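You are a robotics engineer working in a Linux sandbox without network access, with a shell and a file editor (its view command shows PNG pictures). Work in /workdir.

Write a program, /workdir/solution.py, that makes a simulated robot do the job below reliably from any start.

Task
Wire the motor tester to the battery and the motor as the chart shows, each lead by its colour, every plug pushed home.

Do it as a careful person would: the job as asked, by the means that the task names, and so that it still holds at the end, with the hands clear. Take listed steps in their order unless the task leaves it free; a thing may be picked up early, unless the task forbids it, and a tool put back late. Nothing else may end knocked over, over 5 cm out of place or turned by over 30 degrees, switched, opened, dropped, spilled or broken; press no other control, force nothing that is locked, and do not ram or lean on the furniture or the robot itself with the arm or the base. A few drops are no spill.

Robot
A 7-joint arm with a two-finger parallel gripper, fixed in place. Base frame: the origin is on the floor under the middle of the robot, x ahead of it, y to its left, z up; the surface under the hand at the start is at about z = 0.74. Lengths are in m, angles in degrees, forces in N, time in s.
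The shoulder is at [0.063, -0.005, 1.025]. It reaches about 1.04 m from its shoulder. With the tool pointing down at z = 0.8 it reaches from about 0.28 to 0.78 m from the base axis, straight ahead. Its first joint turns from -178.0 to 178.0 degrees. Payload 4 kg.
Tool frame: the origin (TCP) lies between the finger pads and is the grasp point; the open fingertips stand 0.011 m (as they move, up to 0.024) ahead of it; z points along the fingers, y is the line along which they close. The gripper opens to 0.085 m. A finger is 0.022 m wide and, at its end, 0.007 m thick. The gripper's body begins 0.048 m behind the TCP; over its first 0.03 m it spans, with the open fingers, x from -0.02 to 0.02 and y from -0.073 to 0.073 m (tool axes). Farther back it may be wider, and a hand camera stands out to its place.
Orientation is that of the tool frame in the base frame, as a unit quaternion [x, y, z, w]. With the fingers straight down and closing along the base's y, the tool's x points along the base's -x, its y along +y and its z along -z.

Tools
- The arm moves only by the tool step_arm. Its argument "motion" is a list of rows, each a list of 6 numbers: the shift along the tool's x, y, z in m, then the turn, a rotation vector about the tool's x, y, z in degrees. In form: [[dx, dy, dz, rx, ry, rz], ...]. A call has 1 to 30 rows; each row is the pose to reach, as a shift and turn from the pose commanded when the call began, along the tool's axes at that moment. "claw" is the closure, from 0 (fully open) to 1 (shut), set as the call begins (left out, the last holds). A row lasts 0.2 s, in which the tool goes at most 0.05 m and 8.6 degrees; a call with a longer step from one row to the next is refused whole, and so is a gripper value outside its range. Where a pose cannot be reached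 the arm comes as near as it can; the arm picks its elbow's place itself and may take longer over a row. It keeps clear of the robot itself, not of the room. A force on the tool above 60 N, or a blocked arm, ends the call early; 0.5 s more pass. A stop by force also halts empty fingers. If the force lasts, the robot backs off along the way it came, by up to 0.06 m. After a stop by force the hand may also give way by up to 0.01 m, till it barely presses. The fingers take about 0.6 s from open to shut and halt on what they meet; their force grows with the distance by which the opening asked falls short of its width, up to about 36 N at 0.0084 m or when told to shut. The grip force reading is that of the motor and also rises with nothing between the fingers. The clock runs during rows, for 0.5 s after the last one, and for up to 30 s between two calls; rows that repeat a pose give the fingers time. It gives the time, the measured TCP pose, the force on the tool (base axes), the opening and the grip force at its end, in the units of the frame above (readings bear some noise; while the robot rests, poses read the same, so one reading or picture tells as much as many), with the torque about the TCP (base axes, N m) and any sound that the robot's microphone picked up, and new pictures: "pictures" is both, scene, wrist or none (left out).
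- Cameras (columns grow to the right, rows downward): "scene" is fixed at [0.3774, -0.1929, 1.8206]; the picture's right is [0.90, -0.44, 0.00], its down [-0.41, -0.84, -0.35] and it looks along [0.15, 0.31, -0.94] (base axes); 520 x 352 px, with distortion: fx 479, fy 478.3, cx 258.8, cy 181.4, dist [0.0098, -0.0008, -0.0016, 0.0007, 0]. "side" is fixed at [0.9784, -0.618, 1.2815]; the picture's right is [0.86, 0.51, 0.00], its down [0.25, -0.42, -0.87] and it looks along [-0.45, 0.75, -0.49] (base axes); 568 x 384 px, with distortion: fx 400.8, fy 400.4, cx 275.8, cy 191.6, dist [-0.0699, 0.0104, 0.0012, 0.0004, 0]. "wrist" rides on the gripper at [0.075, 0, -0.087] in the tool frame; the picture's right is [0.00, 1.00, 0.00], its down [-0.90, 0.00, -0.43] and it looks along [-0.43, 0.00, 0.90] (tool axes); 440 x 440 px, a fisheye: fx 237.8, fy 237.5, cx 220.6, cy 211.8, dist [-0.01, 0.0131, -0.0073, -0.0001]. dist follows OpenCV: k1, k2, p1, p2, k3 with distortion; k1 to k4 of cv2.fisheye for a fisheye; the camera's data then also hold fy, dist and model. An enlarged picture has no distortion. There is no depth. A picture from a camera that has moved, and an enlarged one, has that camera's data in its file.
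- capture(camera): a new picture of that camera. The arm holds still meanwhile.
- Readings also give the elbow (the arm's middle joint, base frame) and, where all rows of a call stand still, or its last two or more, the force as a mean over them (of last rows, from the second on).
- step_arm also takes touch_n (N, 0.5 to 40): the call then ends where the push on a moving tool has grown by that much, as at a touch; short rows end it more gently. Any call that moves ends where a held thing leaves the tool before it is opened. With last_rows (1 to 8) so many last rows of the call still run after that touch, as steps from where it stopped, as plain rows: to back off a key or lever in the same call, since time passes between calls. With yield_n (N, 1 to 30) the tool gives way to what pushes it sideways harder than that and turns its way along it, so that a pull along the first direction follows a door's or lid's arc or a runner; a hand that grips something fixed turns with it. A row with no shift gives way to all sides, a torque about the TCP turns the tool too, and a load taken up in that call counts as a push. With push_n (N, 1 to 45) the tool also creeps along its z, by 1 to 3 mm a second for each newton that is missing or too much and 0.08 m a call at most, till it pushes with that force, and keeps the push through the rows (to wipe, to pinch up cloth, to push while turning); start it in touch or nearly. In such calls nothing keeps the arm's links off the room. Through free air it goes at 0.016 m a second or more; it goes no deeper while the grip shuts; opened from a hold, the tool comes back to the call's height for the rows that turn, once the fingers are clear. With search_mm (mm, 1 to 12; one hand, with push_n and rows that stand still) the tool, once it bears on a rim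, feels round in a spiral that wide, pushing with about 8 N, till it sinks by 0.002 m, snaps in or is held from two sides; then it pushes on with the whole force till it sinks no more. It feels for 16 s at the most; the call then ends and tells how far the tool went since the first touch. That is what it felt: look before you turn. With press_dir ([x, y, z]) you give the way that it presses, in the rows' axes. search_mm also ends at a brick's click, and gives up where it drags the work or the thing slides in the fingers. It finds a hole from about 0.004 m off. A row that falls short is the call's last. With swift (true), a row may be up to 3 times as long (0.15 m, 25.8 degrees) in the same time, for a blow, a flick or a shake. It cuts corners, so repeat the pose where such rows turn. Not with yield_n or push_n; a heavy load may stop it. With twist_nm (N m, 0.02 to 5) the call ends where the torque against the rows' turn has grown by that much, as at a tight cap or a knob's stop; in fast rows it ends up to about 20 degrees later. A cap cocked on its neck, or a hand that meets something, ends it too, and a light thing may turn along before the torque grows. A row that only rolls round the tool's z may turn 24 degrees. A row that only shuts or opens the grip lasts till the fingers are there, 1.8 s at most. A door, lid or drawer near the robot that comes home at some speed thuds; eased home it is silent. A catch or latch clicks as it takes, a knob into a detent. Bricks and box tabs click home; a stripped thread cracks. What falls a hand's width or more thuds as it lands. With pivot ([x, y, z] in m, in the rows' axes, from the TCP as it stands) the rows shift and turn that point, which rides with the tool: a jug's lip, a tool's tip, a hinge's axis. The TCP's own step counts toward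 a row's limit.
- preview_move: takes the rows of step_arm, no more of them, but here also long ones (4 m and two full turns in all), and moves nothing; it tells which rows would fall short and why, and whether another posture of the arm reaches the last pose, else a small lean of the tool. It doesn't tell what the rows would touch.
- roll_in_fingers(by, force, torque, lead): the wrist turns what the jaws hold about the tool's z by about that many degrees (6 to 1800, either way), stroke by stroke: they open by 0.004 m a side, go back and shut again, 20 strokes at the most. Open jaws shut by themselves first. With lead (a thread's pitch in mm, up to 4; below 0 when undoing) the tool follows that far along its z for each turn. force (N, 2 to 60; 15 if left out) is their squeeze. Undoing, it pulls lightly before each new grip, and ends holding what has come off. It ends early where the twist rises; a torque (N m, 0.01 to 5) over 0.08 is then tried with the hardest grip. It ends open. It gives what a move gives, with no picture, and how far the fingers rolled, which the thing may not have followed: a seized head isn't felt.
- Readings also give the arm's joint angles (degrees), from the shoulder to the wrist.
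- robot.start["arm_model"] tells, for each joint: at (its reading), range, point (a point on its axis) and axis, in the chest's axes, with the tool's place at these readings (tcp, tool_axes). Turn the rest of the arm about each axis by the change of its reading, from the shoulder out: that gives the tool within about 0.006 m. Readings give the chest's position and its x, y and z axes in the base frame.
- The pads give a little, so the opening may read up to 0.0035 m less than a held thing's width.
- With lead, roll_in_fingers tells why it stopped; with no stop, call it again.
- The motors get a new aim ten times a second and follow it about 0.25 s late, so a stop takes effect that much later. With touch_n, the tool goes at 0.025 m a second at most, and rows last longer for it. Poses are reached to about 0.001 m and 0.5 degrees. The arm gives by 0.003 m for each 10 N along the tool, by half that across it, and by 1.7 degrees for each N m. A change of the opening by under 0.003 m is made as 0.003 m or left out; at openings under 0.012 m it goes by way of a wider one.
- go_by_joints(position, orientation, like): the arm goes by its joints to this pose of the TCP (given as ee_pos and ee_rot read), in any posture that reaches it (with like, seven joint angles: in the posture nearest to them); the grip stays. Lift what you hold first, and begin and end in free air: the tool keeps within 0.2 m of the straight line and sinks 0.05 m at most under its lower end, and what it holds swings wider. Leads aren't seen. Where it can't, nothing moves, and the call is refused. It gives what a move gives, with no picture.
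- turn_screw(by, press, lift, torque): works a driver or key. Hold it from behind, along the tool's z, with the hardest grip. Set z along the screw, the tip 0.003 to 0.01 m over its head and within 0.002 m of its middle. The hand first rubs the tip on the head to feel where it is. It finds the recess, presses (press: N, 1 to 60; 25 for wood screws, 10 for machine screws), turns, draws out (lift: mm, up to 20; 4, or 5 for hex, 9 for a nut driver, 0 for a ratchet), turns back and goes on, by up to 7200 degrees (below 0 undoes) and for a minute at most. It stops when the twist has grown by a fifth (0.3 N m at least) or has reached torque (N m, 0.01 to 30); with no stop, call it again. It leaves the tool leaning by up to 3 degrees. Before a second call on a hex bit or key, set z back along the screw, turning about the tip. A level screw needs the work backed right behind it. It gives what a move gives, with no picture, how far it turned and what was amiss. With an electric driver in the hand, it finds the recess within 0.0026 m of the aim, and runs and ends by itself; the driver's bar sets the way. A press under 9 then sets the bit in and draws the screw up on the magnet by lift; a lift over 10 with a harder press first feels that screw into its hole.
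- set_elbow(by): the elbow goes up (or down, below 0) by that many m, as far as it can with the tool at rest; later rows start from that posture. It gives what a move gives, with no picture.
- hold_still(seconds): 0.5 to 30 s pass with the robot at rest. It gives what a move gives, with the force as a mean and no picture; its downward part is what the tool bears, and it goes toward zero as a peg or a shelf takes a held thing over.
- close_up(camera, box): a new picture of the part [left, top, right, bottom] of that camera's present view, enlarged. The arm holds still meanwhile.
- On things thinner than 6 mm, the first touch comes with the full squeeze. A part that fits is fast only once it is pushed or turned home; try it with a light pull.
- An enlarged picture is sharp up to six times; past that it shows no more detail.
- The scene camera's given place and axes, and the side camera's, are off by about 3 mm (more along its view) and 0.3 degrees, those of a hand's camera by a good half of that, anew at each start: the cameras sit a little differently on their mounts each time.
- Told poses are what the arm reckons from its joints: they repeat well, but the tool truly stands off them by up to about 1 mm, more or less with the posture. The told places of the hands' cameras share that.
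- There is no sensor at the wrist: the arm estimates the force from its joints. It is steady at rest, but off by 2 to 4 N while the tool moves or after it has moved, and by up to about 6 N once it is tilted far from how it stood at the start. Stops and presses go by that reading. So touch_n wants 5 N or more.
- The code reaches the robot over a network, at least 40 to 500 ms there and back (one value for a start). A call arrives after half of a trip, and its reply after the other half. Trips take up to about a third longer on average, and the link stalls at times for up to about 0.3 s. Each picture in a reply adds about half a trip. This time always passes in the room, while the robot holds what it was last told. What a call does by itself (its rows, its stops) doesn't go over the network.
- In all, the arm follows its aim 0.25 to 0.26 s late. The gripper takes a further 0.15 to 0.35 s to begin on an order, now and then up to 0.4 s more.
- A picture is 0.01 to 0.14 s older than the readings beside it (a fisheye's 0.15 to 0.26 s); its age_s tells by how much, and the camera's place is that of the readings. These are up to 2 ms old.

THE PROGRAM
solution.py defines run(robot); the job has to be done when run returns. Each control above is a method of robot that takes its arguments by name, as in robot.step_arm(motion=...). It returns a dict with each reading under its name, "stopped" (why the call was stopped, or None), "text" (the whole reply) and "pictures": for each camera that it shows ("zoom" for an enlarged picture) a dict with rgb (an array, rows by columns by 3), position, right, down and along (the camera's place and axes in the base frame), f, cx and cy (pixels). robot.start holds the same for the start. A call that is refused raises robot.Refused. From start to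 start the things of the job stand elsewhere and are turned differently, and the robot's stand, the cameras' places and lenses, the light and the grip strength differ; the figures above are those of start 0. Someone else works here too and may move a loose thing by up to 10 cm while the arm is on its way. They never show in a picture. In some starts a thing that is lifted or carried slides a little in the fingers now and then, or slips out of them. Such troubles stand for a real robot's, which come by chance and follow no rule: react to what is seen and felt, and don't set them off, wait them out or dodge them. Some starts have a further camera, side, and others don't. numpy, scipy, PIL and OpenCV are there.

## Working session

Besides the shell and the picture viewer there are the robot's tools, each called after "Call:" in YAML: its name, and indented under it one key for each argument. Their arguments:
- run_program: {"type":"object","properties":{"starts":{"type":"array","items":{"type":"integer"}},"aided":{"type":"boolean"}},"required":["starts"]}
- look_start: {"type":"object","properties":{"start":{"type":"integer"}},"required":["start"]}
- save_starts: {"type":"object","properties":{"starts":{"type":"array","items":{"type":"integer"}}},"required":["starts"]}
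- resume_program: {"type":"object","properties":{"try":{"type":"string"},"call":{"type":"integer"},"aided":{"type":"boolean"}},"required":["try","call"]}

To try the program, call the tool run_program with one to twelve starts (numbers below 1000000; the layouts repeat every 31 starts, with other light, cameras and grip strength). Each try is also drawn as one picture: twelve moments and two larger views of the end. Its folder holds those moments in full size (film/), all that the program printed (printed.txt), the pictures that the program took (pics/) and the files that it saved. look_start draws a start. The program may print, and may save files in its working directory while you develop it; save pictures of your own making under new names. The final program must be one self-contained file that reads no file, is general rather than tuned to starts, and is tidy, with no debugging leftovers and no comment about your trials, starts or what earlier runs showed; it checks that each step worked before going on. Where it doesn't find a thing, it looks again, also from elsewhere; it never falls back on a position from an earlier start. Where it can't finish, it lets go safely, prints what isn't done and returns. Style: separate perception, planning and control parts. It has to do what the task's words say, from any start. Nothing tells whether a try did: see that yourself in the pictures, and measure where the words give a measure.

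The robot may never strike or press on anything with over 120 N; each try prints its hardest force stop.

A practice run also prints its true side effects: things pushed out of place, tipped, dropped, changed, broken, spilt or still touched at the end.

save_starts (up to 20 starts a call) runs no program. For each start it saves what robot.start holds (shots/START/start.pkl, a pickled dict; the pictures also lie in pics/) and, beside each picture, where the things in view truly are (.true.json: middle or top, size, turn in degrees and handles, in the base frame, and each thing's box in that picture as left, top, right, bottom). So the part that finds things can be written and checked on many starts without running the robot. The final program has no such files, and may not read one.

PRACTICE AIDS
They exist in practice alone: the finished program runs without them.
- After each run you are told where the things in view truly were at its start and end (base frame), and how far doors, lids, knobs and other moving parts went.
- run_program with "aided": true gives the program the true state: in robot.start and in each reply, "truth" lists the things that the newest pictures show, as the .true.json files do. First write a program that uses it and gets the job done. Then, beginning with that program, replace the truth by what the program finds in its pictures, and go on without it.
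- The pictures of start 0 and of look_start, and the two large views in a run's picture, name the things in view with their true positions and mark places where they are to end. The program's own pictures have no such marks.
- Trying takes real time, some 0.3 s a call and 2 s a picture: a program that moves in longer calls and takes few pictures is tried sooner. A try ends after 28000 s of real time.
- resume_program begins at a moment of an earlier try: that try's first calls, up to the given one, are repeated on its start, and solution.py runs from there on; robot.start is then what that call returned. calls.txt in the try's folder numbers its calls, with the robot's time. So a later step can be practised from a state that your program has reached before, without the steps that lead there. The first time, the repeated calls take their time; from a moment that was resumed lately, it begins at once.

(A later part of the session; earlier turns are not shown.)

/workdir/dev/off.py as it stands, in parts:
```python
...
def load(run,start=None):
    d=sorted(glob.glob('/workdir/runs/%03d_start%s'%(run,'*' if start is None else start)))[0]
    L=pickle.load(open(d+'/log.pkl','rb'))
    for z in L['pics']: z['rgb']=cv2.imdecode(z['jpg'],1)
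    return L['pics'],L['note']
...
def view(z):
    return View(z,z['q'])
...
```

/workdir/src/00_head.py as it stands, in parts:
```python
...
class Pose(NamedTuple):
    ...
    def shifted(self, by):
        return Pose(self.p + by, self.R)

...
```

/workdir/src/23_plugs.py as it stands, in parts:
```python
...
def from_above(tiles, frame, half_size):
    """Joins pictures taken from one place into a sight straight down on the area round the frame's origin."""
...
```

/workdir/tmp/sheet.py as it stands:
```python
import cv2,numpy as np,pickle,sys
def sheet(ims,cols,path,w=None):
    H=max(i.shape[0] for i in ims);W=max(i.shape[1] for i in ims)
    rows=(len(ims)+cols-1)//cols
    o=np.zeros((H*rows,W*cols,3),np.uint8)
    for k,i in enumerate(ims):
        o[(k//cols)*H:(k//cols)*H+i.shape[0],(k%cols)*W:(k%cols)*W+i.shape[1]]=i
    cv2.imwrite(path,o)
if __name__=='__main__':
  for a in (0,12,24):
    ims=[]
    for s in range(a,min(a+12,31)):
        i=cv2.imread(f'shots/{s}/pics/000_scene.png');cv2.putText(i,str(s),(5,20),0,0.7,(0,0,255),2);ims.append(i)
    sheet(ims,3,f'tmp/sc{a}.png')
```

```bash
cd /workdir && cat src/40_control.py src/50_job.py
```

```text
# ======================================================================================
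# Control
# ======================================================================================

class Arm:
    """Moves the robot, takes its pictures, and keeps its latest readings."""

    def __init__(self, robot):
        self.robot = robot
        self.kinematics = Kinematics(robot.start)
        self.calibration = Calibration(np.zeros(7), Pose(np.zeros(3), np.eye(3)))
        self.pops = 0
        self.note(robot.start)
        self.wrist = View(robot.start["pictures"]["wrist"])
        self.mount = Pose(self.pose.local(self.wrist.pose.p), self.pose.R.T @ self.wrist.pose.R)

    def note(self, reply):
        self.joints = np.array(reply["joint angles"])
        told = Pose(np.array(reply["ee_pos"]), Rotation.from_quat(reply["ee_rot"]).as_matrix())
        self.pose = self.kinematics.drift(self.joints, self.calibration.joints).then(told)
        self.width = reply["width"]
        self.stopped = reply["stopped"]
        self.heard = " ".join(line for line in reply["text"].splitlines() if line.startswith("heard"))
        self.pops += "pop" in self.heard
        self.steady = False

    def rows(self, poses):
        return [[*self.pose.local(pose.p).tolist(), *turn_between(self.pose.R, pose.R).tolist()] for pose in poses]

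    def follow(self, poses, **options):
        """Goes along the poses, and tells whether nothing stopped the arm."""
        for first in range(0, len(poses), 20):
            self.note(self.robot.step_arm(motion=self.rows(poses[first:first + 20]), **options))
            if self.stopped:
                return False
        return True

    def move(self, pose, step=0.03, **options):
        return self.follow(straight(self.pose, pose, step) + [pose], **options)

    def grip(self, opening):
        self.note(self.robot.step_arm(motion=[[0.0] * 6], claw=1 - opening / FULL_OPENING))

    def swing(self, route):
        """Goes by the joints to the high pose of a route, and tells whether the robot found a way."""
        try:
            self.note(self.robot.go_by_joints(position=route.high.p.tolist(), like=route.posture.tolist(),
                                              orientation=Rotation.from_matrix(route.high.R).as_quat().tolist()))
        except self.robot.Refused:
            return False
        return not self.stopped

    def close_up(self, point, radius):
        """An enlarged picture from the hand's camera of what lies within the radius round a point."""
        if not self.steady:
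            self.note(self.robot.hold_still(seconds=0.5))
            self.steady = True
        local = self.mount.local(self.pose.local(point))
        size = self.wrist.rgb.shape[0]
        half = round(np.clip(self.wrist.focal[0] * math.atan2(radius, np.linalg.norm(local)), size / 12, size / 2))
        u, v = np.clip(self.wrist.pixels(local).round(), half, size - half).astype(int).tolist()
        reply = self.robot.close_up(camera="wrist", box=[u - half, v - half, u + half, v + half])
        view = View(reply["pictures"]["zoom"], self.joints)
        view.pose = self.calibration.corrected(self.kinematics, view)
        return view

    def push(self, plug, **options):
        """Feels for the socket with a plug that is given in the tool frame, and pushes it in."""
        self.note(self.robot.step_arm(motion=[[0.0] * 6] * 10, push_n=22, **options,
                                      press_dir=plug.R[:, 0].tolist(), pivot=plug.apply([PIN_LENGTH, 0, 0]).tolist()))


# ======================================================================================
# The job
# ======================================================================================

class Job:
    def __init__(self, robot):
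        self.arm = Arm(robot)
        self.reach = Reach(self.arm.kinematics)
        self.bench = None
        self.wiring = None

    # ---- Getting about -----------------------------------------------------------------

    def rise(self):
        if self.arm.pose.p[2] < TRAVEL_HEIGHT - 0.01:
            self.arm.move(self.reach.high_pose(self.arm.pose), step=0.04)

    def travel(self, routes):
        """Takes the best of the routes for which the robot finds a way, and gives it."""
        for route in sorted(routes, key=lambda route: route.cost)[:8]:
            self.rise()
            if self.arm.swing(route):
                if np.linalg.norm(route.goal.p - route.high.p) > 2 * MM and not self.arm.move(route.goal, step=0.04):
                    raise Trouble(f"the arm was stopped: {self.arm.stopped}")
                return route
        raise Trouble("the arm finds no way there")

    def look(self, eye, target, heading=None):
        """Brings the camera to about the eye, and tells whether that worked."""
        heading = heading_of(eye - target) if heading is None else heading
        try:
            self.travel(plan_view(self.reach, self.arm.joints, self.arm.mount, eye, target, heading))
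        except Trouble:
            return False
        return True

    # ---- Looking -----------------------------------------------------------------------

    def search_devices(self):
        """Looks round until the sockets of all three devices are seen, and gives their rough poses."""
        rings = []
        for radius, azimuth in itertools.product((0.37, 0.45, 0.3), (25, -10, 60, -45, 95)):
            row = level(azimuth) * (radius + 0.25) + (TABLE + 0.03) * UP
            if self.look(level(azimuth) * radius + (TABLE + 0.35) * UP, row):
                for side in (-0.24, -0.08, 0.08, 0.24):
                    rings += find_rings(self.arm.close_up(row + side * level(azimuth + 90), 0.13))
                poses = match_devices(rings)
                if poses:
                    return poses
        raise Trouble("the tester, the battery and the motor are not all to be found")

    def measure_bench(self):
        """Looks at each device from several sides, which also calibrates the camera and the joints."""
        rough, rings = self.search_devices(), []
        centres = {name: pose.apply(socket_places(name).mean(axis=0)) for name, pose in rough.items()}
        names = ("motor", "tester", "battery")
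        for side, ahead, height in ((0.07, 0.17, 0.25), (0.02, 0.16, 0.19), (0.12, 0.2, 0.22)):
            for name, sign in itertools.product(names, (1, -1)):
                if self.look(rough[name].apply([sign * side, -ahead, height]), centres[name]):
                    rings += find_rings(self.arm.close_up(centres[name], 0.105))
            for heading in heading_of(rough["battery"].R[:, 1]) + np.array([60, -60]):
                if self.look(centres["battery"] + side * level(heading) + 0.2 * UP, centres["battery"], heading):
                    rings += find_rings(self.arm.close_up(centres["battery"], 0.08))
            poses, calibration, views = refine_devices(rough, rings, self.arm.kinematics)
            names = [name for name in rough if views[name] < 2]
            if not names:
                self.arm.calibration, self.bench = calibration, Bench(poses)
                return
        raise Trouble(f"the sockets of the {names[0]} can't be made out")

    def read_wiring(self):
        middle = self.bench.chart.apply([0, 0, 0.17])
        for eye in ((0, -0.12, 0.38), (0.1, -0.05, 0.36), (-0.1, -0.18, 0.34)):
            if self.look(self.bench.frame.apply(eye), middle):
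                self.wiring = read_chart(self.arm.close_up(middle, 0.3), self.bench.chart)
                if self.wiring:
                    return
        raise Trouble("the chart can't be read")

    def overlook(self, x):
        """A sight from above on the table before the devices, round x along their row, or None."""
        area = self.bench.frame.shifted(self.bench.frame.R @ [x, -0.11, 0])
        if not self.look(area.apply([0, -0.01, 0.4]), area.apply([0, -0.01, 0]), self.bench.facing):
            return None
        tiles = [self.arm.close_up(area.apply(corner), 0.14) for corner in grid((-0.125, 0.125), (0.08, -0.1), (0,))]
        return from_above(tiles, area, (0.3, 0.22))

    def find_lead(self, colour):
        """The loose plugs of a lead, and the sights that were taken to find them."""
        ends = [self.bench.frame.local(s.seat.front)[0] for s, c in zip(self.bench.sockets, self.wiring) if c == colour]
        usual = 0.17 if np.mean(ends) > 0 else -0.21
        wanted = 2 if self.bench.anchor(colour) is None else 1
        sights, plugs = [], []
        for x in (usual, -0.3 * usual, 1.9 * usual, -1.4 * usual):
            sight = self.overlook(x)
            if sight is not None:
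                sights.append(sight)
                plugs = distinct(plugs + find_plugs(sight, colour, self.bench.devices + self.bench.seated_blocks()))
                if sum(plug.match > 0.65 for plug in plugs) >= wanted:
                    break
        return plugs[:wanted], sights

    def inspect(self, colour, plug, transfer):
        """The plug as it lies now, from two close views, and those sights."""
        sights = []
        for pose in transfer.lookouts():
            if sights and not self.arm.move(pose):
                raise Trouble(f"the arm was stopped: {self.arm.stopped}")
            sights.append(Sight(self.arm.close_up(plug.middle, 0.055)))
        fits = [fit_plug(sights, colour, seen) for seen in find_plugs(sights[0], colour, self.bench.devices)[:1] + [plug]]
        plug = max(fits, key=lambda fit: fit.match)
        if plug.match < 0.45:
            raise Trouble("the plug is no longer where it was")
        return plug, sights

    # ---- Handling ----------------------------------------------------------------------

    def descend(self, grasp, opening):
        """Sets the open fingers down from the pose above, feeling for the last stretch."""
        self.arm.follow(straight(self.arm.pose, grasp.shifted(0.075 * UP)), claw=1 - opening / FULL_OPENING)
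        self.arm.move(grasp.shifted(0.02 * UP), step=0.02)
        if self.arm.stopped or not self.arm.move(grasp, step=0.004, touch_n=12) and self.arm.pose.p[2] > grasp.p[2] + 2 * MM:
            raise Trouble("something is under the fingers")

    def let_go(self):
        """Opens the fingers a little and draws them back."""
        self.arm.grip(20 * MM)
        self.arm.move(self.arm.pose.shifted(-0.04 * self.arm.pose.R[:, 2]), step=0.015)

    def pick(self, colour, plug, sights, socket, far_end):
        """Takes the plug and gives the way on to the socket, or gives None if there is no way to do so."""
        options = []
        for transfer in plan_transfers(self.bench, colour, plug, sights, socket, far_end):
            if transfer.cost < min([40] + [route.cost for route, _ in options]):
                start, second = transfer.lookouts()
                routes = self.reach.routes(self.arm.joints, start, straight(start, second) + transfer.path(second))
                options += [(route._replace(cost=route.cost + transfer.cost), transfer) for route in routes]
        if not options:
            return None
        taken = self.travel([route for route, _ in options])
        plug, sights = self.inspect(colour, plug, next(transfer for route, transfer in options if route is taken))
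        best, least = None, 70
        for transfer in plan_transfers(self.bench, colour, plug, sights, socket, far_end):
            if transfer.cost < least:
                ease = self.reach.follow(self.arm.joints[None], transfer.path(self.arm.pose))[1][0]
                if ease > 2 and transfer.cost + max(0, 20 - ease) < least:
                    best, least = transfer, transfer.cost + max(0, 20 - ease)
        if best is None:
            return None
        self.descend(best.tool(best.lying), best.grip.opening)
        self.arm.grip(0)
        if abs(self.arm.width - 2 * PLUG_RADIUS) > 1.8 * MM:
            raise Trouble(f"the fingers shut to {self.arm.width / MM:.1f} mm, which is not a plug")
        return best

    def insert(self, transfer):
        """Carries the plug that was just taken to its socket and pushes it home."""
        held = self.arm.pose.inverse().then(frame_of(transfer.lying))
        held = Pose(held.p * [1, 0, 1], transfer.grip.tool().R.T)
        self.arm.close_up(self.arm.pose.then(held).apply([-0.008, 0, 0]), 0.035)
        if not self.arm.follow([frame_of(state).then(held.inverse()) for state in transfer.carry]):
            raise Trouble(f"the carry was cut short: {self.arm.stopped}")
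        self.arm.close_up(self.arm.pose.then(held).apply([-0.008, 0, 0]), 0.035)
        seat = frame_of(transfer.seat)
        for search in (4, 7):
            before = seat.shifted(-(PIN_LENGTH + 3 * MM) * seat.R[:, 0]).then(held.inverse())
            for _ in range(2):
                self.arm.move(before, step=0.005)
            for feel in (dict(search_mm=search), {}):
                self.arm.push(held, **feel)
                short = -seat.local(self.arm.pose.then(held).p)[0]
                if "snap" in self.arm.heard and short < 8 * MM:
                    return
                if short > 12 * MM:
                    break
        raise Trouble("the plug does not go in")

    def drag(self, colour, sights, target):
        """Takes the lead by its cable near the target, or far from its seated end, and lays that part in the open."""
        hidden = self.bench.devices + self.bench.seated_blocks()
        cable = [found for sight in sights for found in find_cable(sight, colour, hidden)]
        if not cable:
            raise Trouble("the lead is not to be found")
        if target is None:
            anchor = self.bench.anchor(colour)
            root = cable[0][0] if anchor is None else anchor.seat.front
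            target = max((point for point, _ in cable), key=lambda point: np.linalg.norm(point - root))
        options = [(route._replace(cost=route.cost + drag.cost), drag)
                   for drag in plan_drags(self.bench, colour, sights, cable, target)
                   for route in self.reach.routes(self.arm.joints, drag.above(), drag.path())]
        taken = self.travel([route for route, _ in options])
        drag = next(drag for route, drag in options if route is taken)
        self.descend(drag.grasp, CABLE_OPENING)
        self.arm.grip(0)
        if not 1 * MM < self.arm.width < 6 * MM:
            raise Trouble(f"the fingers shut to {self.arm.width / MM:.1f} mm, which is not a cable")
        self.arm.follow(drag.carry())
        self.let_go()

    def attempt(self, index):
        """Seats a plug in a socket, or else clears the way for that."""
        bench, colour, socket = self.bench, self.wiring[index], self.bench.sockets[index]
        plugs, sights = self.find_lead(colour)
        if not plugs:
            return self.drag(colour, sights, None)
        anchor = bench.anchor(colour)
        if anchor is not None:
            far_end = anchor.seat.at(SLEEVE_END)
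        else:
            partner = next(bench.sockets[k] for k, c in enumerate(self.wiring) if c == colour and k != index)
            plugs.sort(key=lambda plug: plug.front @ (partner.seat.front - socket.seat.front))
            far_end = plugs[1].front if len(plugs) > 1 else plugs[0].at(-LEAD_SPAN)
            if len(plugs) > 1 and not grips_for(plugs[1], colour, sights, bench.obstacles(), ((10, 0),)):
                return self.drag(colour, sights, plugs[1].middle)
        transfer = self.pick(colour, plugs[0], sights, socket, far_end)
        if transfer is None:
            return self.drag(colour, sights, plugs[0].middle)
        try:
            self.insert(transfer)
            bench.seated[index] = colour
        except Trouble:
            self.put_back(transfer)
            raise
        self.let_go()

    def put_back(self, transfer):
        if self.arm.width > 2 * MM:
            way = [transfer.tool(state) for state in transfer.carry[::-1]]
            nearest = np.argmin([np.linalg.norm(pose.p - self.arm.pose.p) for pose in way])
            self.arm.follow(straight(self.arm.pose, way[nearest], 0.01) + way[nearest:])

    def run(self):
        self.measure_bench()
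        self.read_wiring()
        self.arm.grip(20 * MM)
        sight = self.overlook(0.17)

        def depth(colour):
            cable = [] if sight is None else find_cable(sight, colour, self.bench.devices)
            return -np.mean([self.bench.frame.local(point)[1] for point, _ in cable]) if cable else math.inf

        for index in plan_order(self.wiring, self.bench.sockets, depth):
            for _ in range(6):
                try:
                    self.attempt(index)
                except Trouble as trouble:
                    print(f"The {self.wiring[index]} lead to the {self.bench.sockets[index].device}: {trouble}.")
                    self.let_go()
                if index in self.bench.seated:
                    break
        self.rise()


def run(robot):
    Job(robot).run()
```

```bash
cd /workdir && cat dev/harness.py dev/off.py dev/sum.py; cat runs/015_start5/ev.txt | cut -c1-220 | head -120
```

```text
# ---------------- dev harness (never part of the final file) ----------------
import pickle, inspect, time as _time, traceback
LOG = []
NOTE = {'ev': []}
def ev(*a):
    NOTE['ev'].append('[%s|%.0f|p%d] ' % (NOTE.get('calls'), NOTE.get('clock', 0), len(LOG)) + ' '.join(str(np.round(x, 2).tolist()) if isinstance(x, (float, np.ndarray)) else str(x) for x in a))
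_close_up = Arm.close_up
def _logged_close_up(self, point, radius):
    view = _close_up(self, point, radius)
    stack = [f.function for f in inspect.stack(0)[1:6] if not f.function.startswith(('<', '_'))]
    LOG.append(dict(jpg=cv2.imencode('.png', view.rgb)[1], position=view.pose.p, right=view.pose.R[:, 0], down=view.pose.R[:, 1], along=view.pose.R[:, 2],
                    f=view.focal[0], cx=view.centre[0], cy=view.centre[1], tag=stack[0], stack=stack, tp=self.pose.p, tR=self.pose.R, q=self.joints,
                    width=self.width, call=NOTE.get('calls', 0), point=np.array(point), what=NOTE.get('what'), held=NOTE.get('held')))
    return view
Arm.close_up = _logged_close_up
def _wrap(owner, name, after, before=None):
    f = owner[name] if isinstance(owner, dict) else getattr(owner, name)
    def _g(*a, **k):
        if before: before(*a, **k)
        try: out = f(*a, **k)
        except Trouble as t:
            if name == 'attempt': ev('TROUBLE', t)
            raise
        if after: after(out, *a, **k)
        return out
    if isinstance(owner, dict): owner[name] = _g
    else: setattr(owner, name, _g)
def _loc(p): return (NOTE['frame'].local(p) * 1e3).round().astype(int).tolist()
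def _pl(p): return '(%s h%.0f p%.0f m%.2f)' % (_loc(p.middle), wrap(heading_of(p.axis) - heading_of(NOTE['frame'].R[:, 0])), p.pitch, p.match)
def _bench(out, job):
    NOTE['frame'] = job.bench.frame
    ev('calib', job.arm.calibration.joints, job.arm.calibration.camera.p * 1e3)
def _refined(out, *a):
    NOTE['poses'] = {k: tuple(v) for k, v in out[0].items()}; NOTE['calib'] = (out[1].joints, tuple(out[1].camera)); ev('views', dict(out[2]))
def _attempt(job, index):
    NOTE['what'] = (job.wiring[index], index, dict(job.bench.seated)); ev('== attempt', job.wiring[index], index)
def _pushed(out, arm, plug, search_mm=0):
    seat = JOB[0].bench.sockets[NOTE['what'][1]].seat; at = arm.pose.then(plug); tip = at.apply([PIN_LENGTH, 0, 0])
    fr = Pose(seat.at(PIN_LENGTH), at.R)
    ev('push', search_mm, 'tip', fr.local(tip) * 1e3, 'ang %.1f' % math.degrees(math.acos(min(1, at.R[:, 0] @ seat.axis))), arm.heard, '|', (arm.stopped or '')[18:60], 'w %.1f' % (arm.width * 1e3))
JOB = []
_wrap(Job, '__init__', lambda out, job, r: JOB.append(job))
_wrap(Job, 'measure_bench', _bench)
_wrap(globals(), 'refine_devices', _refined)
_wrap(Job, 'read_wiring', lambda out, job: ev('wiring', ''.join(c[0] if c != 'black' else 'k' for c in job.wiring)))
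_wrap(Job, 'attempt', None, _attempt)
_wrap(Job, 'find_lead', lambda out, *a: ev('found', *map(_pl, out[0]), len(out[1])))
_wrap(Job, 'inspect', lambda out, *a: ev('inspect', _pl(out[0])))
_wrap(Job, 'pick', lambda t, job, *a: ev('pick', None) if t is None else ev('pick tilt %d open %.0f sink %.1f cost %.0f turn %.0f end %.0f roll %.0f w %.1f' % (t.grip.tilt, t.grip.opening * 1e3, t.grip.sink * 1e3, t.cost, t.seat[3] - t.lying[3], wrap(t.seat[3] - job.bench.facing), t.seat[5], job.arm.width * 1e3), NOTE['q']))
_wrap(Job, 'drag', lambda out, job, *a: ev('dragged to', _loc(job.arm.pose.p)), lambda job, c, s, t, *a: ev('drag', None if t is None else _loc(t)))
_wrap(Job, 'descend', lambda out, job, g, o: ev('down at', _loc(g.p), 'err', g.local(job.arm.pose.p) * 1e3))
_wrap(Arm, 'push', _pushed)
class _Robot:
    def __init__(s, r): s.r = r; s.start = r.start; s.Refused = r.Refused
    def __getattr__(s, name):
        f = getattr(s.r, name)
        def call(**kw):
            try: out = f(**kw)
            except s.r.Refused as e:
                ev('REFUSED', name, str(e)[:60], NOTE.get('q'), np.round(kw.get('like', 0)).astype(int).tolist()); raise
            NOTE['calls'] = NOTE.get('calls', 0) + 1
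            if 'clock' in out: NOTE['clock'] = out['clock']
            if 'joint angles' in out: NOTE['q'] = [round(a) for a in out['joint angles']]
            if 'push_n' not in kw:
                if out.get('stopped'): ev('STOP', name, out['stopped'][:120], out.get('contact_force'))
                for l in out['text'].splitlines():
                    if l.startswith('heard'): ev('HEARD', name, l)
            return out
        return call
_run = run
def run(robot):
    t = _time.process_time()
    try: _run(_Robot(robot))
    except Exception: ev(traceback.format_exc()[-1200:]); print(traceback.format_exc()[-300:])
    finally:
        if 'frame' in NOTE: NOTE['frame'] = tuple(NOTE['frame'])
        pickle.dump(dict(pics=LOG, note=NOTE), open('log.pkl', 'wb'))
        open('ev.txt', 'w').write('\n'.join(NOTE['ev']) + '\n')
        print('seated', len(JOB[0].bench.seated) if JOB and JOB[0].bench else None, 'cpu %.0f' % (_time.process_time() - t))
"""offline helpers: from dev.off import *"""
import glob,pickle,sys,json
for _f in sorted(glob.glob('/workdir/src/*.py')): exec(compile(open(_f).read(),_f,'exec'),globals())
sys.path.insert(0,'/workdir/tmp')
from sheet import sheet
def load(run,start=None):
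    d=sorted(glob.glob('/workdir/runs/%03d_start%s'%(run,'*' if start is None else start)))[0]
    L=pickle.load(open(d+'/log.pkl','rb'))
    for z in L['pics']: z['rgb']=cv2.imdecode(z['jpg'],1)
    return L['pics'],L['note']
def starts(run): return sorted(int(d.split('start')[-1]) for d in glob.glob('/workdir/runs/%03d_start*'%run))
def view(z):
    return View(z,z['q'])
def bgr(z): return np.ascontiguousarray((z.rgb if isinstance(z,View) else z['rgb'])[:,:,::-1])
def label(i,t,size=None):
    if size: i=cv2.resize(i,(size,size*i.shape[0]//i.shape[1]),interpolation=cv2.INTER_AREA)
    cv2.putText(i,str(t),(4,14),0,0.5,(0,255,0),1);return i
def truth(s):
    th={}
    for f in glob.glob(f'/workdir/shots/{s%31}/pics/*.true.json'):
        for t in json.load(open(f))['things']: th[(t['name'],tuple(t['centre']))]=t
    return list(th.values())
def start(s): return pickle.load(open(f'/workdir/shots/{s}/start.pkl','rb'))
"""python -m dev.sum RUN [start]: unusual events"""
import sys,glob,re
for d in sorted(glob.glob('/workdir/runs/%03d_start%s'%(int(sys.argv[1]),sys.argv[2] if len(sys.argv)>2 else '*')),key=lambda d:int(d.split('start')[-1])):
    L=open(d+'/ev.txt').read().splitlines();what='';out=[]
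    for l in L:
        if '== attempt' in l: what=l.split('attempt')[1];continue
        odd=any(k in l for k in ('TROUBLE','STOP','HEARD','REFUSED','Error','File','ODD')) or ('push' in l and 'snap' not in l)
        if 'push' in l and 'tip' in l:
            t=eval(re.search(r'tip (\[.*?\])',l).group(1));odd|=max(map(abs,t))>2.2
        if 'inspect' in l and float(l.split(' m')[-1][:4])<0.7: odd=True
        if odd: out.append('   %s %s'%(what,l[:170]))
    print(d.split('/')[-1],'attempts',sum('== attempt' in l for l in L),'drags',sum('] drag ' in l for l in L),'snaps',sum('snap' in l for l in L));print('\n'.join(out[:int(sys.argv[3]) if len(sys.argv)>3 else 8])) if out else 0
[87|149|p40] views {'tester': 2, 'battery': 4, 'motor': 2}
[87|149|p40] calib [-0.0, -0.04, 0.03, 0.01, 0.07, 0.04, -0.01] [1.76, -1.7, 1.43]
[91|159|p41] wiring rkrkbyobyo
[98|172|p45] == attempt blue 4
[104|177|p49] found ([72, -19, 6] h179 p0 m0.94) ([371, -28, 6] h-1 p0 m0.84) 1
[104|177|p49] pick None
[104|177|p49] drag [72, -19, 6]
[109|191|p49] down at [124, -23, 24] err [-0.37, 0.58, -0.86]
[113|198|p49] dragged to [124, -113, 70]
[113|198|p49] == attempt blue 4
[120|206|p53] found ([72, -102, 6] h170 p0 m0.95) ([352, -35, 6] h28 p0 m0.90) 1
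[127|220|p55] inspect ([73, -102, 6] h170 p0 m0.93)
[130|226|p55] down at [78, -103, 26] err [-0.05, -0.01, 0.37]
[131|228|p55] pick tilt 10 open 20 sink 4.7 cost 1 turn -80 end 0 roll 0 w 11.5 [31, 50, -1, 86, -13, 45, 102]
[140|243|p57] push 4 tip [0.38, 0.4, 0.05] ang 1.7 heard: snap |  it sank and bears again, or is held from  w 11.5
[142|246|p57] == attempt blue 7
[149|253|p61] found ([228, -79, 6] h14 p0 m0.98) 1
[156|267|p63] inspect ([228, -78, 6] h13 p0 m0.94)
[159|273|p63] down at [223, -80, 26] err [-0.06, -0.5, -0.11]
[160|274|p63] pick tilt 10 open 20 sink 4.7 cost 12 turn 77 end 0 roll 0 w 11.5 [38, 54, 18, 79, -9, 44, -54]
[169|290|p65] push 4 tip [-0.7, 0.85, 0.67] ang 1.3 heard: snap |  it sank and bears again, or is held from  w 11.5
[171|293|p65] == attempt yellow 5
[178|299|p69] found ([-20, -198, 6] h179 p0 m0.97) ([278, -203, 6] h-1 p0 m0.94) 1
[185|313|p71] inspect ([-21, -198, 6] h179 p0 m0.90)
[188|320|p71] down at [-15, -198, 26] err [0.72, -0.05, 0.14]
[189|321|p71] pick tilt 10 open 20 sink 4.7 cost 3 turn -89 end 0 roll 0 w 11.5 [40, 42, -1, 108, -17, 33, 108]
[198|337|p73] push 4 tip [0.81, 0.65, 0.06] ang 1.3 heard: snap |  it sank and bears again, or is held from  w 11.5
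[200|340|p73] == attempt yellow 8
[207|346|p77] found ([249, -194, 6] h-16 p0 m0.96) 1
[214|362|p79] inspect ([249, -194, 6] h-17 p0 m0.91)
[217|368|p79] down at [244, -193, 26] err [-0.29, 0.26, -0.09]
[218|370|p79] pick tilt 10 open 20 sink 4.7 cost 0 turn 107 end 0 roll 0 w 11.5 [22, 46, -1, 96, 17, 39, -99]
[227|390|p81] push 4 tip [-0.01, 0.95, 2.1] ang 4.7 heard: snap |  it sank and bears again, or is held from  w 11.5
[229|393|p81] == attempt orange 6
[236|399|p85] found ([66, -207, 6] h174 p0 m0.95) ([362, -248, 6] h-9 p0 m0.95) 1
[243|414|p87] inspect ([65, -207, 6] h173 p0 m0.92)
[246|420|p87] down at [71, -208, 26] err [0.21, -0.1, 0.16]
[247|421|p87] pick tilt 10 open 20 sink 4.7 cost 0 turn -83 end 0 roll 0 w 11.5 [27, 42, -4, 108, -14, 33, 111]
[256|438|p89] push 4 tip [0.97, 0.63, 0.09] ang 1.7 heard: snap |  it sank and bears again, or is held from  w 11.5
[258|441|p89] == attempt orange 9
[265|447|p93] found ([267, -215, 6] h-26 p0 m0.96) 1
[272|464|p95] inspect ([267, -214, 6] h-26 p0 m0.93)
[275|470|p95] down at [263, -212, 26] err [-0.0, 0.32, -0.34]
[276|471|p95] pick tilt 10 open 20 sink 4.7 cost 0 turn 116 end 0 roll 0 w 11.5 [20, 46, 0, 96, 15, 39, -103]
[285|488|p97] push 4 tip [-0.42, 0.85, 0.48] ang 1.1 heard: snap |  it sank and bears again, or is held from  w 11.5
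[287|492|p97] == attempt red 2
[294|498|p101] found ([-392, -25, 6] h168 p0 m0.97) ([-57, -96, 6] h-11 p0 m0.96) 1
[301|513|p103] inspect ([-57, -96, 6] h-12 p0 m0.93)
[304|519|p103] down at [-62, -95, 26] err [0.0, -0.66, 0.01]
[305|520|p103] pick tilt 10 open 20 sink 4.7 cost 0 turn 102 end 0 roll 0 w 11.5 [60, 52, 4, 80, 7, 52, -119]
[314|538|p105] push 4 tip [-0.79, 0.66, 1.67] ang 3.5 heard: snap |  it sank and bears again, or is held from  w 11.5
[316|541|p105] == attempt black 3
[341|569|p121] found ([-389, 76, 6] h161 p0 m0.86) ([-87, -26, 6] h-20 p0 m0.59) 4
[341|569|p121] pick None
[341|569|p121] drag [-87, -26, 6]
[346|582|p121] down at [-63, -320, 24] err [-0.06, -0.32, 0.12]
[347|584|p121] TROUBLE the fingers shut to 0.0 mm, which is not a cable
[349|587|p121] == attempt black 3
[374|616|p137] found ([-388, 76, 6] h161 p0 m0.84) ([-87, -25, 6] h-20 p0 m0.56) 4
[374|616|p137] pick None
[374|616|p137] drag [-87, -25, 6]
[379|629|p137] down at [-62, -320, 24] err [0.33, 0.02, 0.02]
[380|631|p137] TROUBLE the fingers shut to 0.0 mm, which is not a cable
[382|634|p137] == attempt black 3
[407|663|p153] found ([-389, 76, 6] h161 p0 m0.85) ([-87, -26, 6] h-20 p0 m0.58) 4
[407|663|p153] pick None
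[407|663|p153] drag [-87, -26, 6]
[412|676|p153] down at [-63, -312, 24] err [0.51, 0.17, 0.11]
[413|678|p153] TROUBLE the fingers shut to 0.0 mm, which is not a cable
[415|681|p153] == attempt black 3
[440|710|p169] found ([-389, 76, 6] h161 p0 m0.85) ([-87, -26, 6] h-20 p0 m0.59) 4
[440|710|p169] pick None
[440|710|p169] drag [-87, -26, 6]
[440|710|p169] TROUBLE the arm finds no way there
[442|715|p169] == attempt black 3
[466|743|p185] found ([-389, 76, 6] h161 p0 m0.86) ([-87, -26, 6] h-20 p0 m0.59) 4
[466|743|p185] pick None
[466|743|p185] drag [-87, -26, 6]
[471|756|p185] down at [-63, -313, 24] err [-0.03, 0.23, 0.11]
[472|758|p185] TROUBLE the fingers shut to 0.0 mm, which is not a cable
[474|761|p185] == attempt black 3
[499|790|p201] found ([-389, 76, 6] h161 p0 m0.86) ([-87, -26, 6] h-20 p0 m0.57) 4
[499|790|p201] pick None
[499|790|p201] drag [-87, -26, 6]
[504|804|p201] down at [-63, -313, 24] err [-0.08, -0.73, 0.41]
[505|805|p201] TROUBLE the fingers shut to 0.0 mm, which is not a cable
[507|808|p201] == attempt black 1
[532|837|p217] found ([-389, 76, 6] h161 p0 m0.86) ([-87, -26, 6] h-20 p0 m0.57) 4
[532|837|p217] drag [-87, -26, 6]
[537|852|p217] down at [-475, -330, 24] err [-0.76, -0.11, 0.16]
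[538|853|p217] TROUBLE the fingers shut to 0.0 mm, which is not a cable
[540|856|p217] == attempt black 1
[565|886|p233] found ([-388, 76, 6] h161 p0 m0.85) ([-87, -26, 6] h-20 p0 m0.56) 4
[565|886|p233] drag [-87, -26, 6]
[570|899|p233] down at [-62, -318, 24] err [-0.8, 0.17, 0.22]
[571|900|p233] TROUBLE the fingers shut to 0.0 mm, which is not a cable
[573|904|p233] == attempt black 1
[598|933|p249] found ([-389, 75, 6] h161 p0 m0.86) ([-87, -26, 6] h-20 p0 m0.57) 4
[598|933|p249] drag [-87, -26, 6]
[603|946|p249] down at [-63, -316, 24] err [0.44, 0.07, 0.42]
[604|947|p249] TROUBLE the fingers shut to 0.0 mm, which is not a cable
[606|950|p249] == attempt black 1
[631|980|p265] found ([-388, 76, 6] h161 p0 m0.85) ([-88, -25, 6] h-20 p0 m0.58) 4
[631|980|p265] drag [-88, -25, 6]
[636|993|p265] down at [-62, -314, 24] err [0.24, -0.66, -0.38]
[637|994|p265] TROUBLE the fingers shut to 0.0 mm, which is not a cable
[639|997|p265] == attempt black 1
[664|1026|p281] found ([-389, 76, 6] h161 p0 m0.86) ([-87, -26, 6] h-20 p0 m0.58) 4
[664|1026|p281] drag [-87, -26, 6]
[669|1039|p281] down at [112, -316, 24] err [0.64, 0.16, -0.37]
[670|1041|p281] TROUBLE the fingers shut to 0.0 mm, which is not a cable
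[672|1044|p281] == attempt black 1
[697|1074|p297] found ([-389, 76, 6] h161 p0 m0.85) ([-87, -26, 6] h-20 p0 m0.59) 4
[697|1074|p297] drag [-87, -26, 6]
[702|1088|p297] down at [-63, -317, 24] err [-0.02, -0.38, 0.32]
[703|1089|p297] TROUBLE the fingers shut to 0.0 mm, which is not a cable
[705|1092|p297] == attempt red 0
[712|1099|p301] found ([-353, -40, 6] h161 p0 m0.97) 1
[719|1115|p303] inspect ([-352, -40, 6] h161 p0 m0.91)
[722|1122|p303] down at [-340, -44, 27] err [0.79, 0.81, 0.11]
```

```bash
cd /workdir && cat > tmp/v1.py <<'E'
from dev.off import *
def above(pics,note,i,x):
    fr=Pose(*note['frame'])
    area=fr.shifted(fr.R@[x,-0.11,0])
    return from_above([view(z) for z in pics[i:i+4]],area,(0.3,0.22))
def img(s): return np.ascontiguousarray((np.clip(s.view.rgb*0.75,0,1)*255).astype(np.uint8)[:,:,::-1])
if __name__=='__main__':
    pics,note=load(15,5)
    ims=[img(above(pics,note,105,-0.21)),img(above(pics,note,109,0.063))]
    pics,note=load(15,6)
    print([ (i,z['tag'],z['what'][:2] if z['what'] else None) for i,z in enumerate(pics) if i>95 and i<150 and i%4==1])
    sheet(ims,2,'tmp/a.png')
E
python tmp/v1.py 2>&1 | tail -3 || true; PYTHONPATH=. python tmp/v1.py; grep -n "" runs/015_start6/ev.txt | sed -n '40,100p' | cut -c1-170
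```

```text
[(97, 'overlook', ('orange', 9)), (101, 'inspect', ('orange', 9)), (105, 'overlook', ('red', 2)), (109, 'inspect', ('red', 2)), (113, 'overlook', ('black', 3)), (117, 'overlook', ('black', 3)), (121, 'overlook', ('black', 3)), (125, 'overlook', ('black', 3)), (129, 'inspect', ('black', 3)), (133, 'overlook', ('black', 1)), (137, 'overlook', ('black', 1)), (141, 'overlook', ('black', 1)), (145, 'overlook', ('black', 1)), (149, 'overlook', ('black', 1))]
40:[255|415|p77] down at [169, -123, 24] err [0.21, -0.01, -0.54]
41:[259|422|p77] dragged to [259, -213, 70]
42:[259|422|p77] == attempt orange 6
43:[272|432|p85] found ([307, -257, 6] h-33 p0 m0.94) ([61, -90, 6] h150 p0 m0.94) 2
44:[272|432|p85] pick None
45:[272|432|p85] drag [61, -90, 6]
46:[277|445|p85] down at [146, -129, 24] err [-0.14, -0.4, -0.44]
47:[281|451|p85] dragged to [116, -159, 70]
48:[281|451|p85] == attempt orange 6
49:[288|458|p89] found ([303, -249, 6] h-24 p0 m0.94) ([57, -89, 6] h120 p0 m0.77) 1
50:[288|458|p89] pick None
51:[288|458|p89] drag [57, -89, 6]
52:[293|468|p89] down at [80, -131, 24] err [-0.11, -0.33, -0.43]
53:[297|474|p89] dragged to [50, -161, 70]
54:[297|474|p89] == attempt orange 6
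55:[304|479|p93] found ([25, -118, 6] h117 p0 m0.95) ([275, -248, 6] h-4 p0 m0.92) 1
56:[311|487|p95] inspect ([24, -118, 6] h118 p0 m0.92)
57:[314|492|p95] down at [27, -123, 26] err [-0.17, 0.77, 0.29]
58:[315|494|p95] pick tilt 10 open 20 sink 4.7 cost 0 turn -28 end 0 roll 0 w 11.6 [18, 47, -15, 97, 7, 30, 40]
59:[323|507|p97] push 4 tip [-0.87, -0.74, 2.2] ang 3.0 heard: snap |  it sank and bears again, or is held from  w 11.6
60:[325|510|p97] == attempt orange 9
61:[332|514|p101] found ([256, -236, 6] h-34 p0 m0.96) 1
62:[339|528|p103] inspect ([255, -236, 6] h-33 p0 m0.90)
63:[342|533|p103] down at [251, -233, 26] err [-0.06, 0.32, 0.01]
64:[343|534|p103] pick tilt 10 open 20 sink 4.7 cost 0 turn 123 end -0 roll 0 w 11.6 [10, 49, -1, 88, 16, 44, -100]
65:[352|551|p105] push 4 tip [-0.74, -0.46, 1.38] ang 2.0 heard: snap |  it sank and bears again, or is held from  w 11.6
66:[354|554|p105] == attempt red 2
67:[361|560|p109] found ([-57, -134, 6] h14 p0 m0.95) ([-390, -211, 6] h-166 p0 m0.95) 1
68:[368|571|p111] inspect ([-57, -134, 6] h13 p0 m0.91)
69:[371|576|p111] down at [-62, -135, 26] err [0.09, -0.08, -0.09]
70:[372|577|p111] pick tilt 10 open 20 sink 4.7 cost 1 turn 77 end 0 roll 0 w 11.6 [46, 45, -2, 97, 19, 37, -94]
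71:[380|590|p113] push 4 tip [-0.28, -0.4, 0.12] ang 1.3 heard: snap |  it sank and bears again, or is held from  w 11.6
72:[382|592|p113] == attempt black 3
73:[407|614|p129] found ([-280, -65, 6] h-170 p0 m0.90) 4
74:[414|624|p131] inspect ([-280, -64, 6] h-170 p0 m0.80)
75:[417|629|p131] down at [-275, -63, 26] err [0.28, -0.44, -0.46]
76:[418|630|p131] pick tilt 10 open 20 sink 4.7 cost 3 turn -100 end 0 roll 0 w 11.6 [58, 56, 2, 72, -14, 54, 97]
77:[427|644|p133] push 4 tip [-1.31, -0.71, 0.49] ang 1.3 heard: snap |  it sank and bears again, or is held from  w 11.6
78:[429|647|p133] == attempt black 1
79:[454|668|p149] found 4
80:[454|668|p149] drag None
81:[459|679|p149] STOP step_arm stopped in row 6: the force on the tool changed by as much as was asked; the commanded pose now lies on the row's line,  [-0.2, -0.3, 1.8]
82:[459|679|p149] TROUBLE something is under the fingers
83:[461|682|p149] == attempt black 1
84:[486|707|p165] found 4
85:[486|707|p165] drag None
86:[486|707|p165] TROUBLE the arm finds no way there
87:[488|710|p165] == attempt black 1
88:[512|731|p181] found 4
89:[512|731|p181] drag None
90:[517|744|p181] down at [-390, -306, 24] err [0.64, 0.07, -0.6]
91:[518|745|p181] TROUBLE the fingers shut to 0.0 mm, which is not a cable
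92:[520|748|p181] == attempt black 1
93:[545|775|p197] found 4
94:[545|775|p197] drag None
95:[550|786|p197] down at [-39, -75, 24] err [-0.8, -0.05, -1.04]
96:[551|788|p197] TROUBLE the fingers shut to 0.0 mm, which is not a cable
97:[553|790|p197] == attempt black 1
98:[578|811|p213] found 4
99:[578|811|p213] drag None
100:[583|822|p213] down at [205, -326, 24] err [0.25, -0.6, -0.51]Traceback (most recent call last):
  File "/workdir/tmp/v1.py", line 1, in <module>
    from dev.off import *
  File "/workdir/dev/off.py", line 3, in <module>
    for _f in sorted(glob.glob('/workdir/src/*.py')): exec(compile(open(_f).read(),_f,'exec'),globals())
                                                      ~~~~^^^^^^^^^^^^^^^^^^^^^^^^^^^^^^^^^^^^^^^^^^^^^^
  File "/workdir/src/00_head.py", line 12, in <module>
    import cv2
ModuleNotFoundError: No module named 'cv2'
```

View /workdir/tmp/a.png

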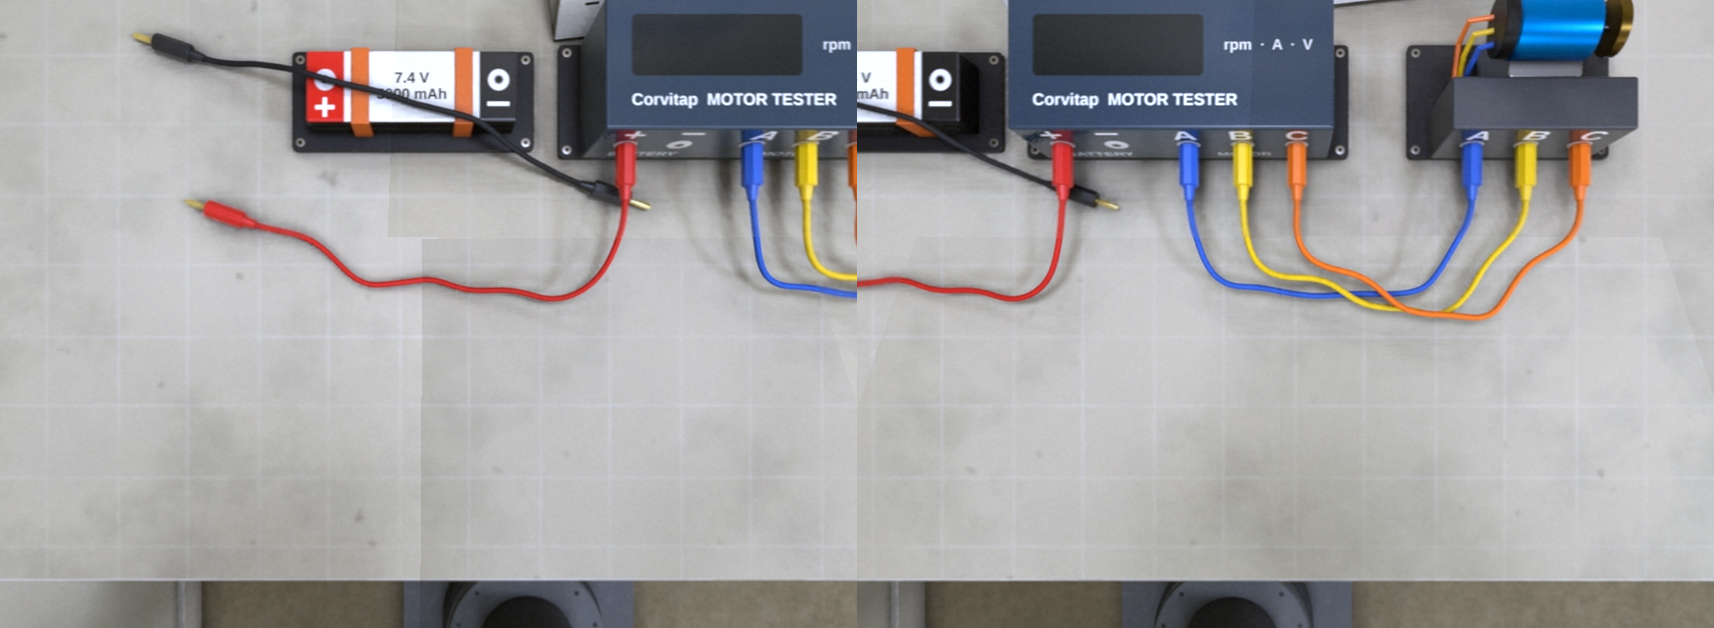

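```bash
cd /workdir && cat > tmp/v2.py <<'E'
from v1 import *
pics,note=load(15,6)
ims=[img(above(pics,note,41,0.17)),img(above(pics,note,105,-0.21)),img(above(pics,note,117,0.063)),img(above(pics,note,137,0.063))]
sheet(ims,2,'tmp/a.png')
E
python tmp/v2.py; python -m dev.sum 15 '*' 6 | cut -c1-200;  grep -n "" runs/015_start6/ev.txt | sed -n '4,42p' | cut -c1-170
```

```text
015_start1 attempts 14 drags 4 snaps 10
    yellow 8 [125|215|p42] push 4 tip [-4.88, -0.27, 1.17] ang 1.5  |  it sank and bears again, or is held from  w 11.5
    yellow 8 [126|218|p42] push 0 tip [-4.08, -0.39, 2.14] ang 2.8  |  w 11.5
015_start2 attempts 10 drags 0 snaps 10
    red 2 [268|393|p81] push 4 tip [-4.28, -0.14, 1.97] ang 1.9  |  it sank and bears again, or is held from  w 11.5
    red 2 [269|396|p81] push 0 tip [1.21, -0.46, 2.34] ang 3.3 heard: snap |  w 11.5
015_start3 attempts 15 drags 5 snaps 10
    black 1 [397|595|p137] TROUBLE the fingers shut to 0.0 mm, which is not a cable
015_start4 attempts 12 drags 2 snaps 10
    blue 7 [126|224|p37] push 4 tip [-5.57, -0.0, -0.09] ang 1.3  |  it sank and bears again, or is held from  w 11.5
    blue 7 [127|227|p37] push 0 tip [-5.21, 0.23, 0.83] ang 2.5  |  w 11.5
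015_start5 attempts 22 drags 13 snaps 8
    black 3 [347|584|p121] TROUBLE the fingers shut to 0.0 mm, which is not a cable
    black 3 [380|631|p137] TROUBLE the fingers shut to 0.0 mm, which is not a cable
    black 3 [413|678|p153] TROUBLE the fingers shut to 0.0 mm, which is not a cable
    black 3 [440|710|p169] TROUBLE the arm finds no way there
    black 3 [472|758|p185] TROUBLE the fingers shut to 0.0 mm, which is not a cable
    black 3 [505|805|p201] TROUBLE the fingers shut to 0.0 mm, which is not a cable
015_start6 attempts 19 drags 10 snaps 9
    black 1 [459|679|p149] STOP step_arm stopped in row 6: the force on the tool changed by as much as was asked; the commanded pose now lies on the row's line,  [-0.2, -0.3, 1.8]
    black 1 [459|679|p149] TROUBLE something is under the fingers
    black 1 [486|707|p165] TROUBLE the arm finds no way there
    black 1 [518|745|p181] TROUBLE the fingers shut to 0.0 mm, which is not a cable
    black 1 [551|788|p197] TROUBLE the fingers shut to 0.0 mm, which is not a cable
    black 1 [584|823|p213] TROUBLE the fingers shut to 0.0 mm, which is not a cable
015_start7 attempts 11 drags 0 snaps 10
    red 0 [342|574|p97] push 4 tip [-0.59, 4.35, -8.1] ang 1.8  |  it sank and bears again, or is held from  w 11.6
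    red 0 [343|576|p97] push 0 tip [-0.14, 6.71, -6.73] ang 2.9  |  w 11.6
    red 0 [346|597|p97] push 7 tip [0.52, 5.08, -3.3] ang 1.3  |  it sank and bears again, or is held from  w 11.6
    red 0 [347|600|p97] push 0 tip [0.66, 7.26, -2.56] ang 2.1  |  w 11.6
    red 0 [349|606|p97] TROUBLE the plug does not go in
015_start8 attempts 18 drags 7 snaps 10
    yellow 8 [142|276|p44] STOP step_arm stopped in row 6: the held thing left the tool; the commanded pose is now the measured one [-1.4, 0.7, -0.5]
    yellow 8 [142|276|p44] TROUBLE the carry was cut short: stopped in row 6: the held thing left the tool; the commanded pose is now the measured one
    blue 4 [231|434|p68] push 4 tip [-0.07, -0.3, 2.98] ang 2.9 heard: snap |  it sank and bears again, or is held from  w 11.5
015_start9 attempts 13 drags 3 snaps 10
015_start10 attempts 15 drags 5 snaps 10
4:[85|195|p20] calib [-0.0, -0.0, -0.07, 0.01, 0.05, -0.12, 0.02] [-1.12, -0.04, -3.45]
5:[89|207|p21] wiring rkrkbyobyo
6:[96|219|p25] == attempt blue 4
7:[120|236|p41] found ([405, -42, 6] h6 p0 m0.88) 4
8:[127|246|p43] inspect ([405, -43, 6] h7 p0 m0.91)
9:[130|251|p43] down at [394, -44, 27] err [0.05, 0.21, 0.37]
10:[131|252|p43] pick tilt 25 open 20 sink 4.7 cost 9 turn 83 end 0 roll 0 w 11.6 [12, 70, -5, 44, 30, 54, -66]
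11:[140|267|p45] push 4 tip [0.18, -0.69, 0.53] ang 1.1 heard: snap |  it sank and bears again, or is held from  w 11.6
12:[142|270|p45] == attempt blue 7
13:[149|276|p49] found ([122, -70, 6] h85 p0 m0.87) 1
14:[149|276|p49] pick None
15:[149|276|p49] drag [122, -70, 6]
16:[154|285|p49] down at [116, -130, 24] err [-0.75, 0.21, -0.29]
17:[158|292|p49] dragged to [55, -189, 69]
18:[158|292|p49] == attempt blue 7
19:[165|296|p53] found ([70, -130, 6] h75 p0 m0.95) 1
20:[172|304|p55] inspect ([69, -131, 6] h75 p0 m0.91)
21:[175|309|p55] down at [68, -136, 26] err [-0.02, -0.03, -0.04]
22:[176|311|p55] pick tilt 10 open 20 sink 4.7 cost 3 turn 15 end -0 roll 0 w 11.6 [25, 44, -3, 100, 3, 26, 1]
23:[184|322|p57] push 4 tip [-0.27, -0.59, 0.53] ang 1.0 heard: snap |  it sank and bears again, or is held from  w 11.6
24:[186|325|p57] == attempt yellow 5
25:[193|330|p61] found ([-29, -95, 6] h-174 p0 m0.97) ([265, -52, 6] h6 p0 m0.90) 1
26:[200|341|p63] inspect ([-29, -94, 6] h-173 p0 m0.88)
27:[203|346|p63] down at [-24, -94, 26] err [-0.16, -0.54, 0.38]
28:[204|347|p63] pick tilt 10 open 20 sink 4.7 cost 2 turn -97 end 0 roll 0 w 11.6 [30, 52, -4, 80, -8, 51, 115]
29:[213|361|p65] push 4 tip [-1.21, -0.53, 0.25] ang 0.9 heard: snap |  it sank and bears again, or is held from  w 11.6
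30:[215|364|p65] == attempt yellow 8
31:[222|369|p69] found ([256, -54, 6] h35 p0 m0.87) 1
32:[229|378|p71] inspect ([256, -54, 6] h34 p0 m0.86)
33:[232|383|p71] down at [251, -57, 26] err [-0.25, 0.5, 0.22]
34:[233|385|p71] pick tilt 10 open 20 sink 4.7 cost 15 turn 56 end -0 roll 0 w 12.4 [20, 59, 8, 63, -4, 49, -25]
35:[241|397|p73] push 4 tip [-0.02, -0.69, 1.14] ang 1.2 heard: snap |  it sank and bears again, or is held from  w 12.4
36:[243|400|p73] == attempt orange 6
37:[250|405|p77] found ([222, -155, 6] h-24 p0 m0.97) ([-51, -36, 6] h156 p0 m0.95) 1
38:[250|405|p77] pick None
39:[250|405|p77] drag [-51, -36, 6]
40:[255|415|p77] down at [169, -123, 24] err [0.21, -0.01, -0.54]
41:[259|422|p77] dragged to [259, -213, 70]
42:[259|422|p77] == attempt orange 6
```

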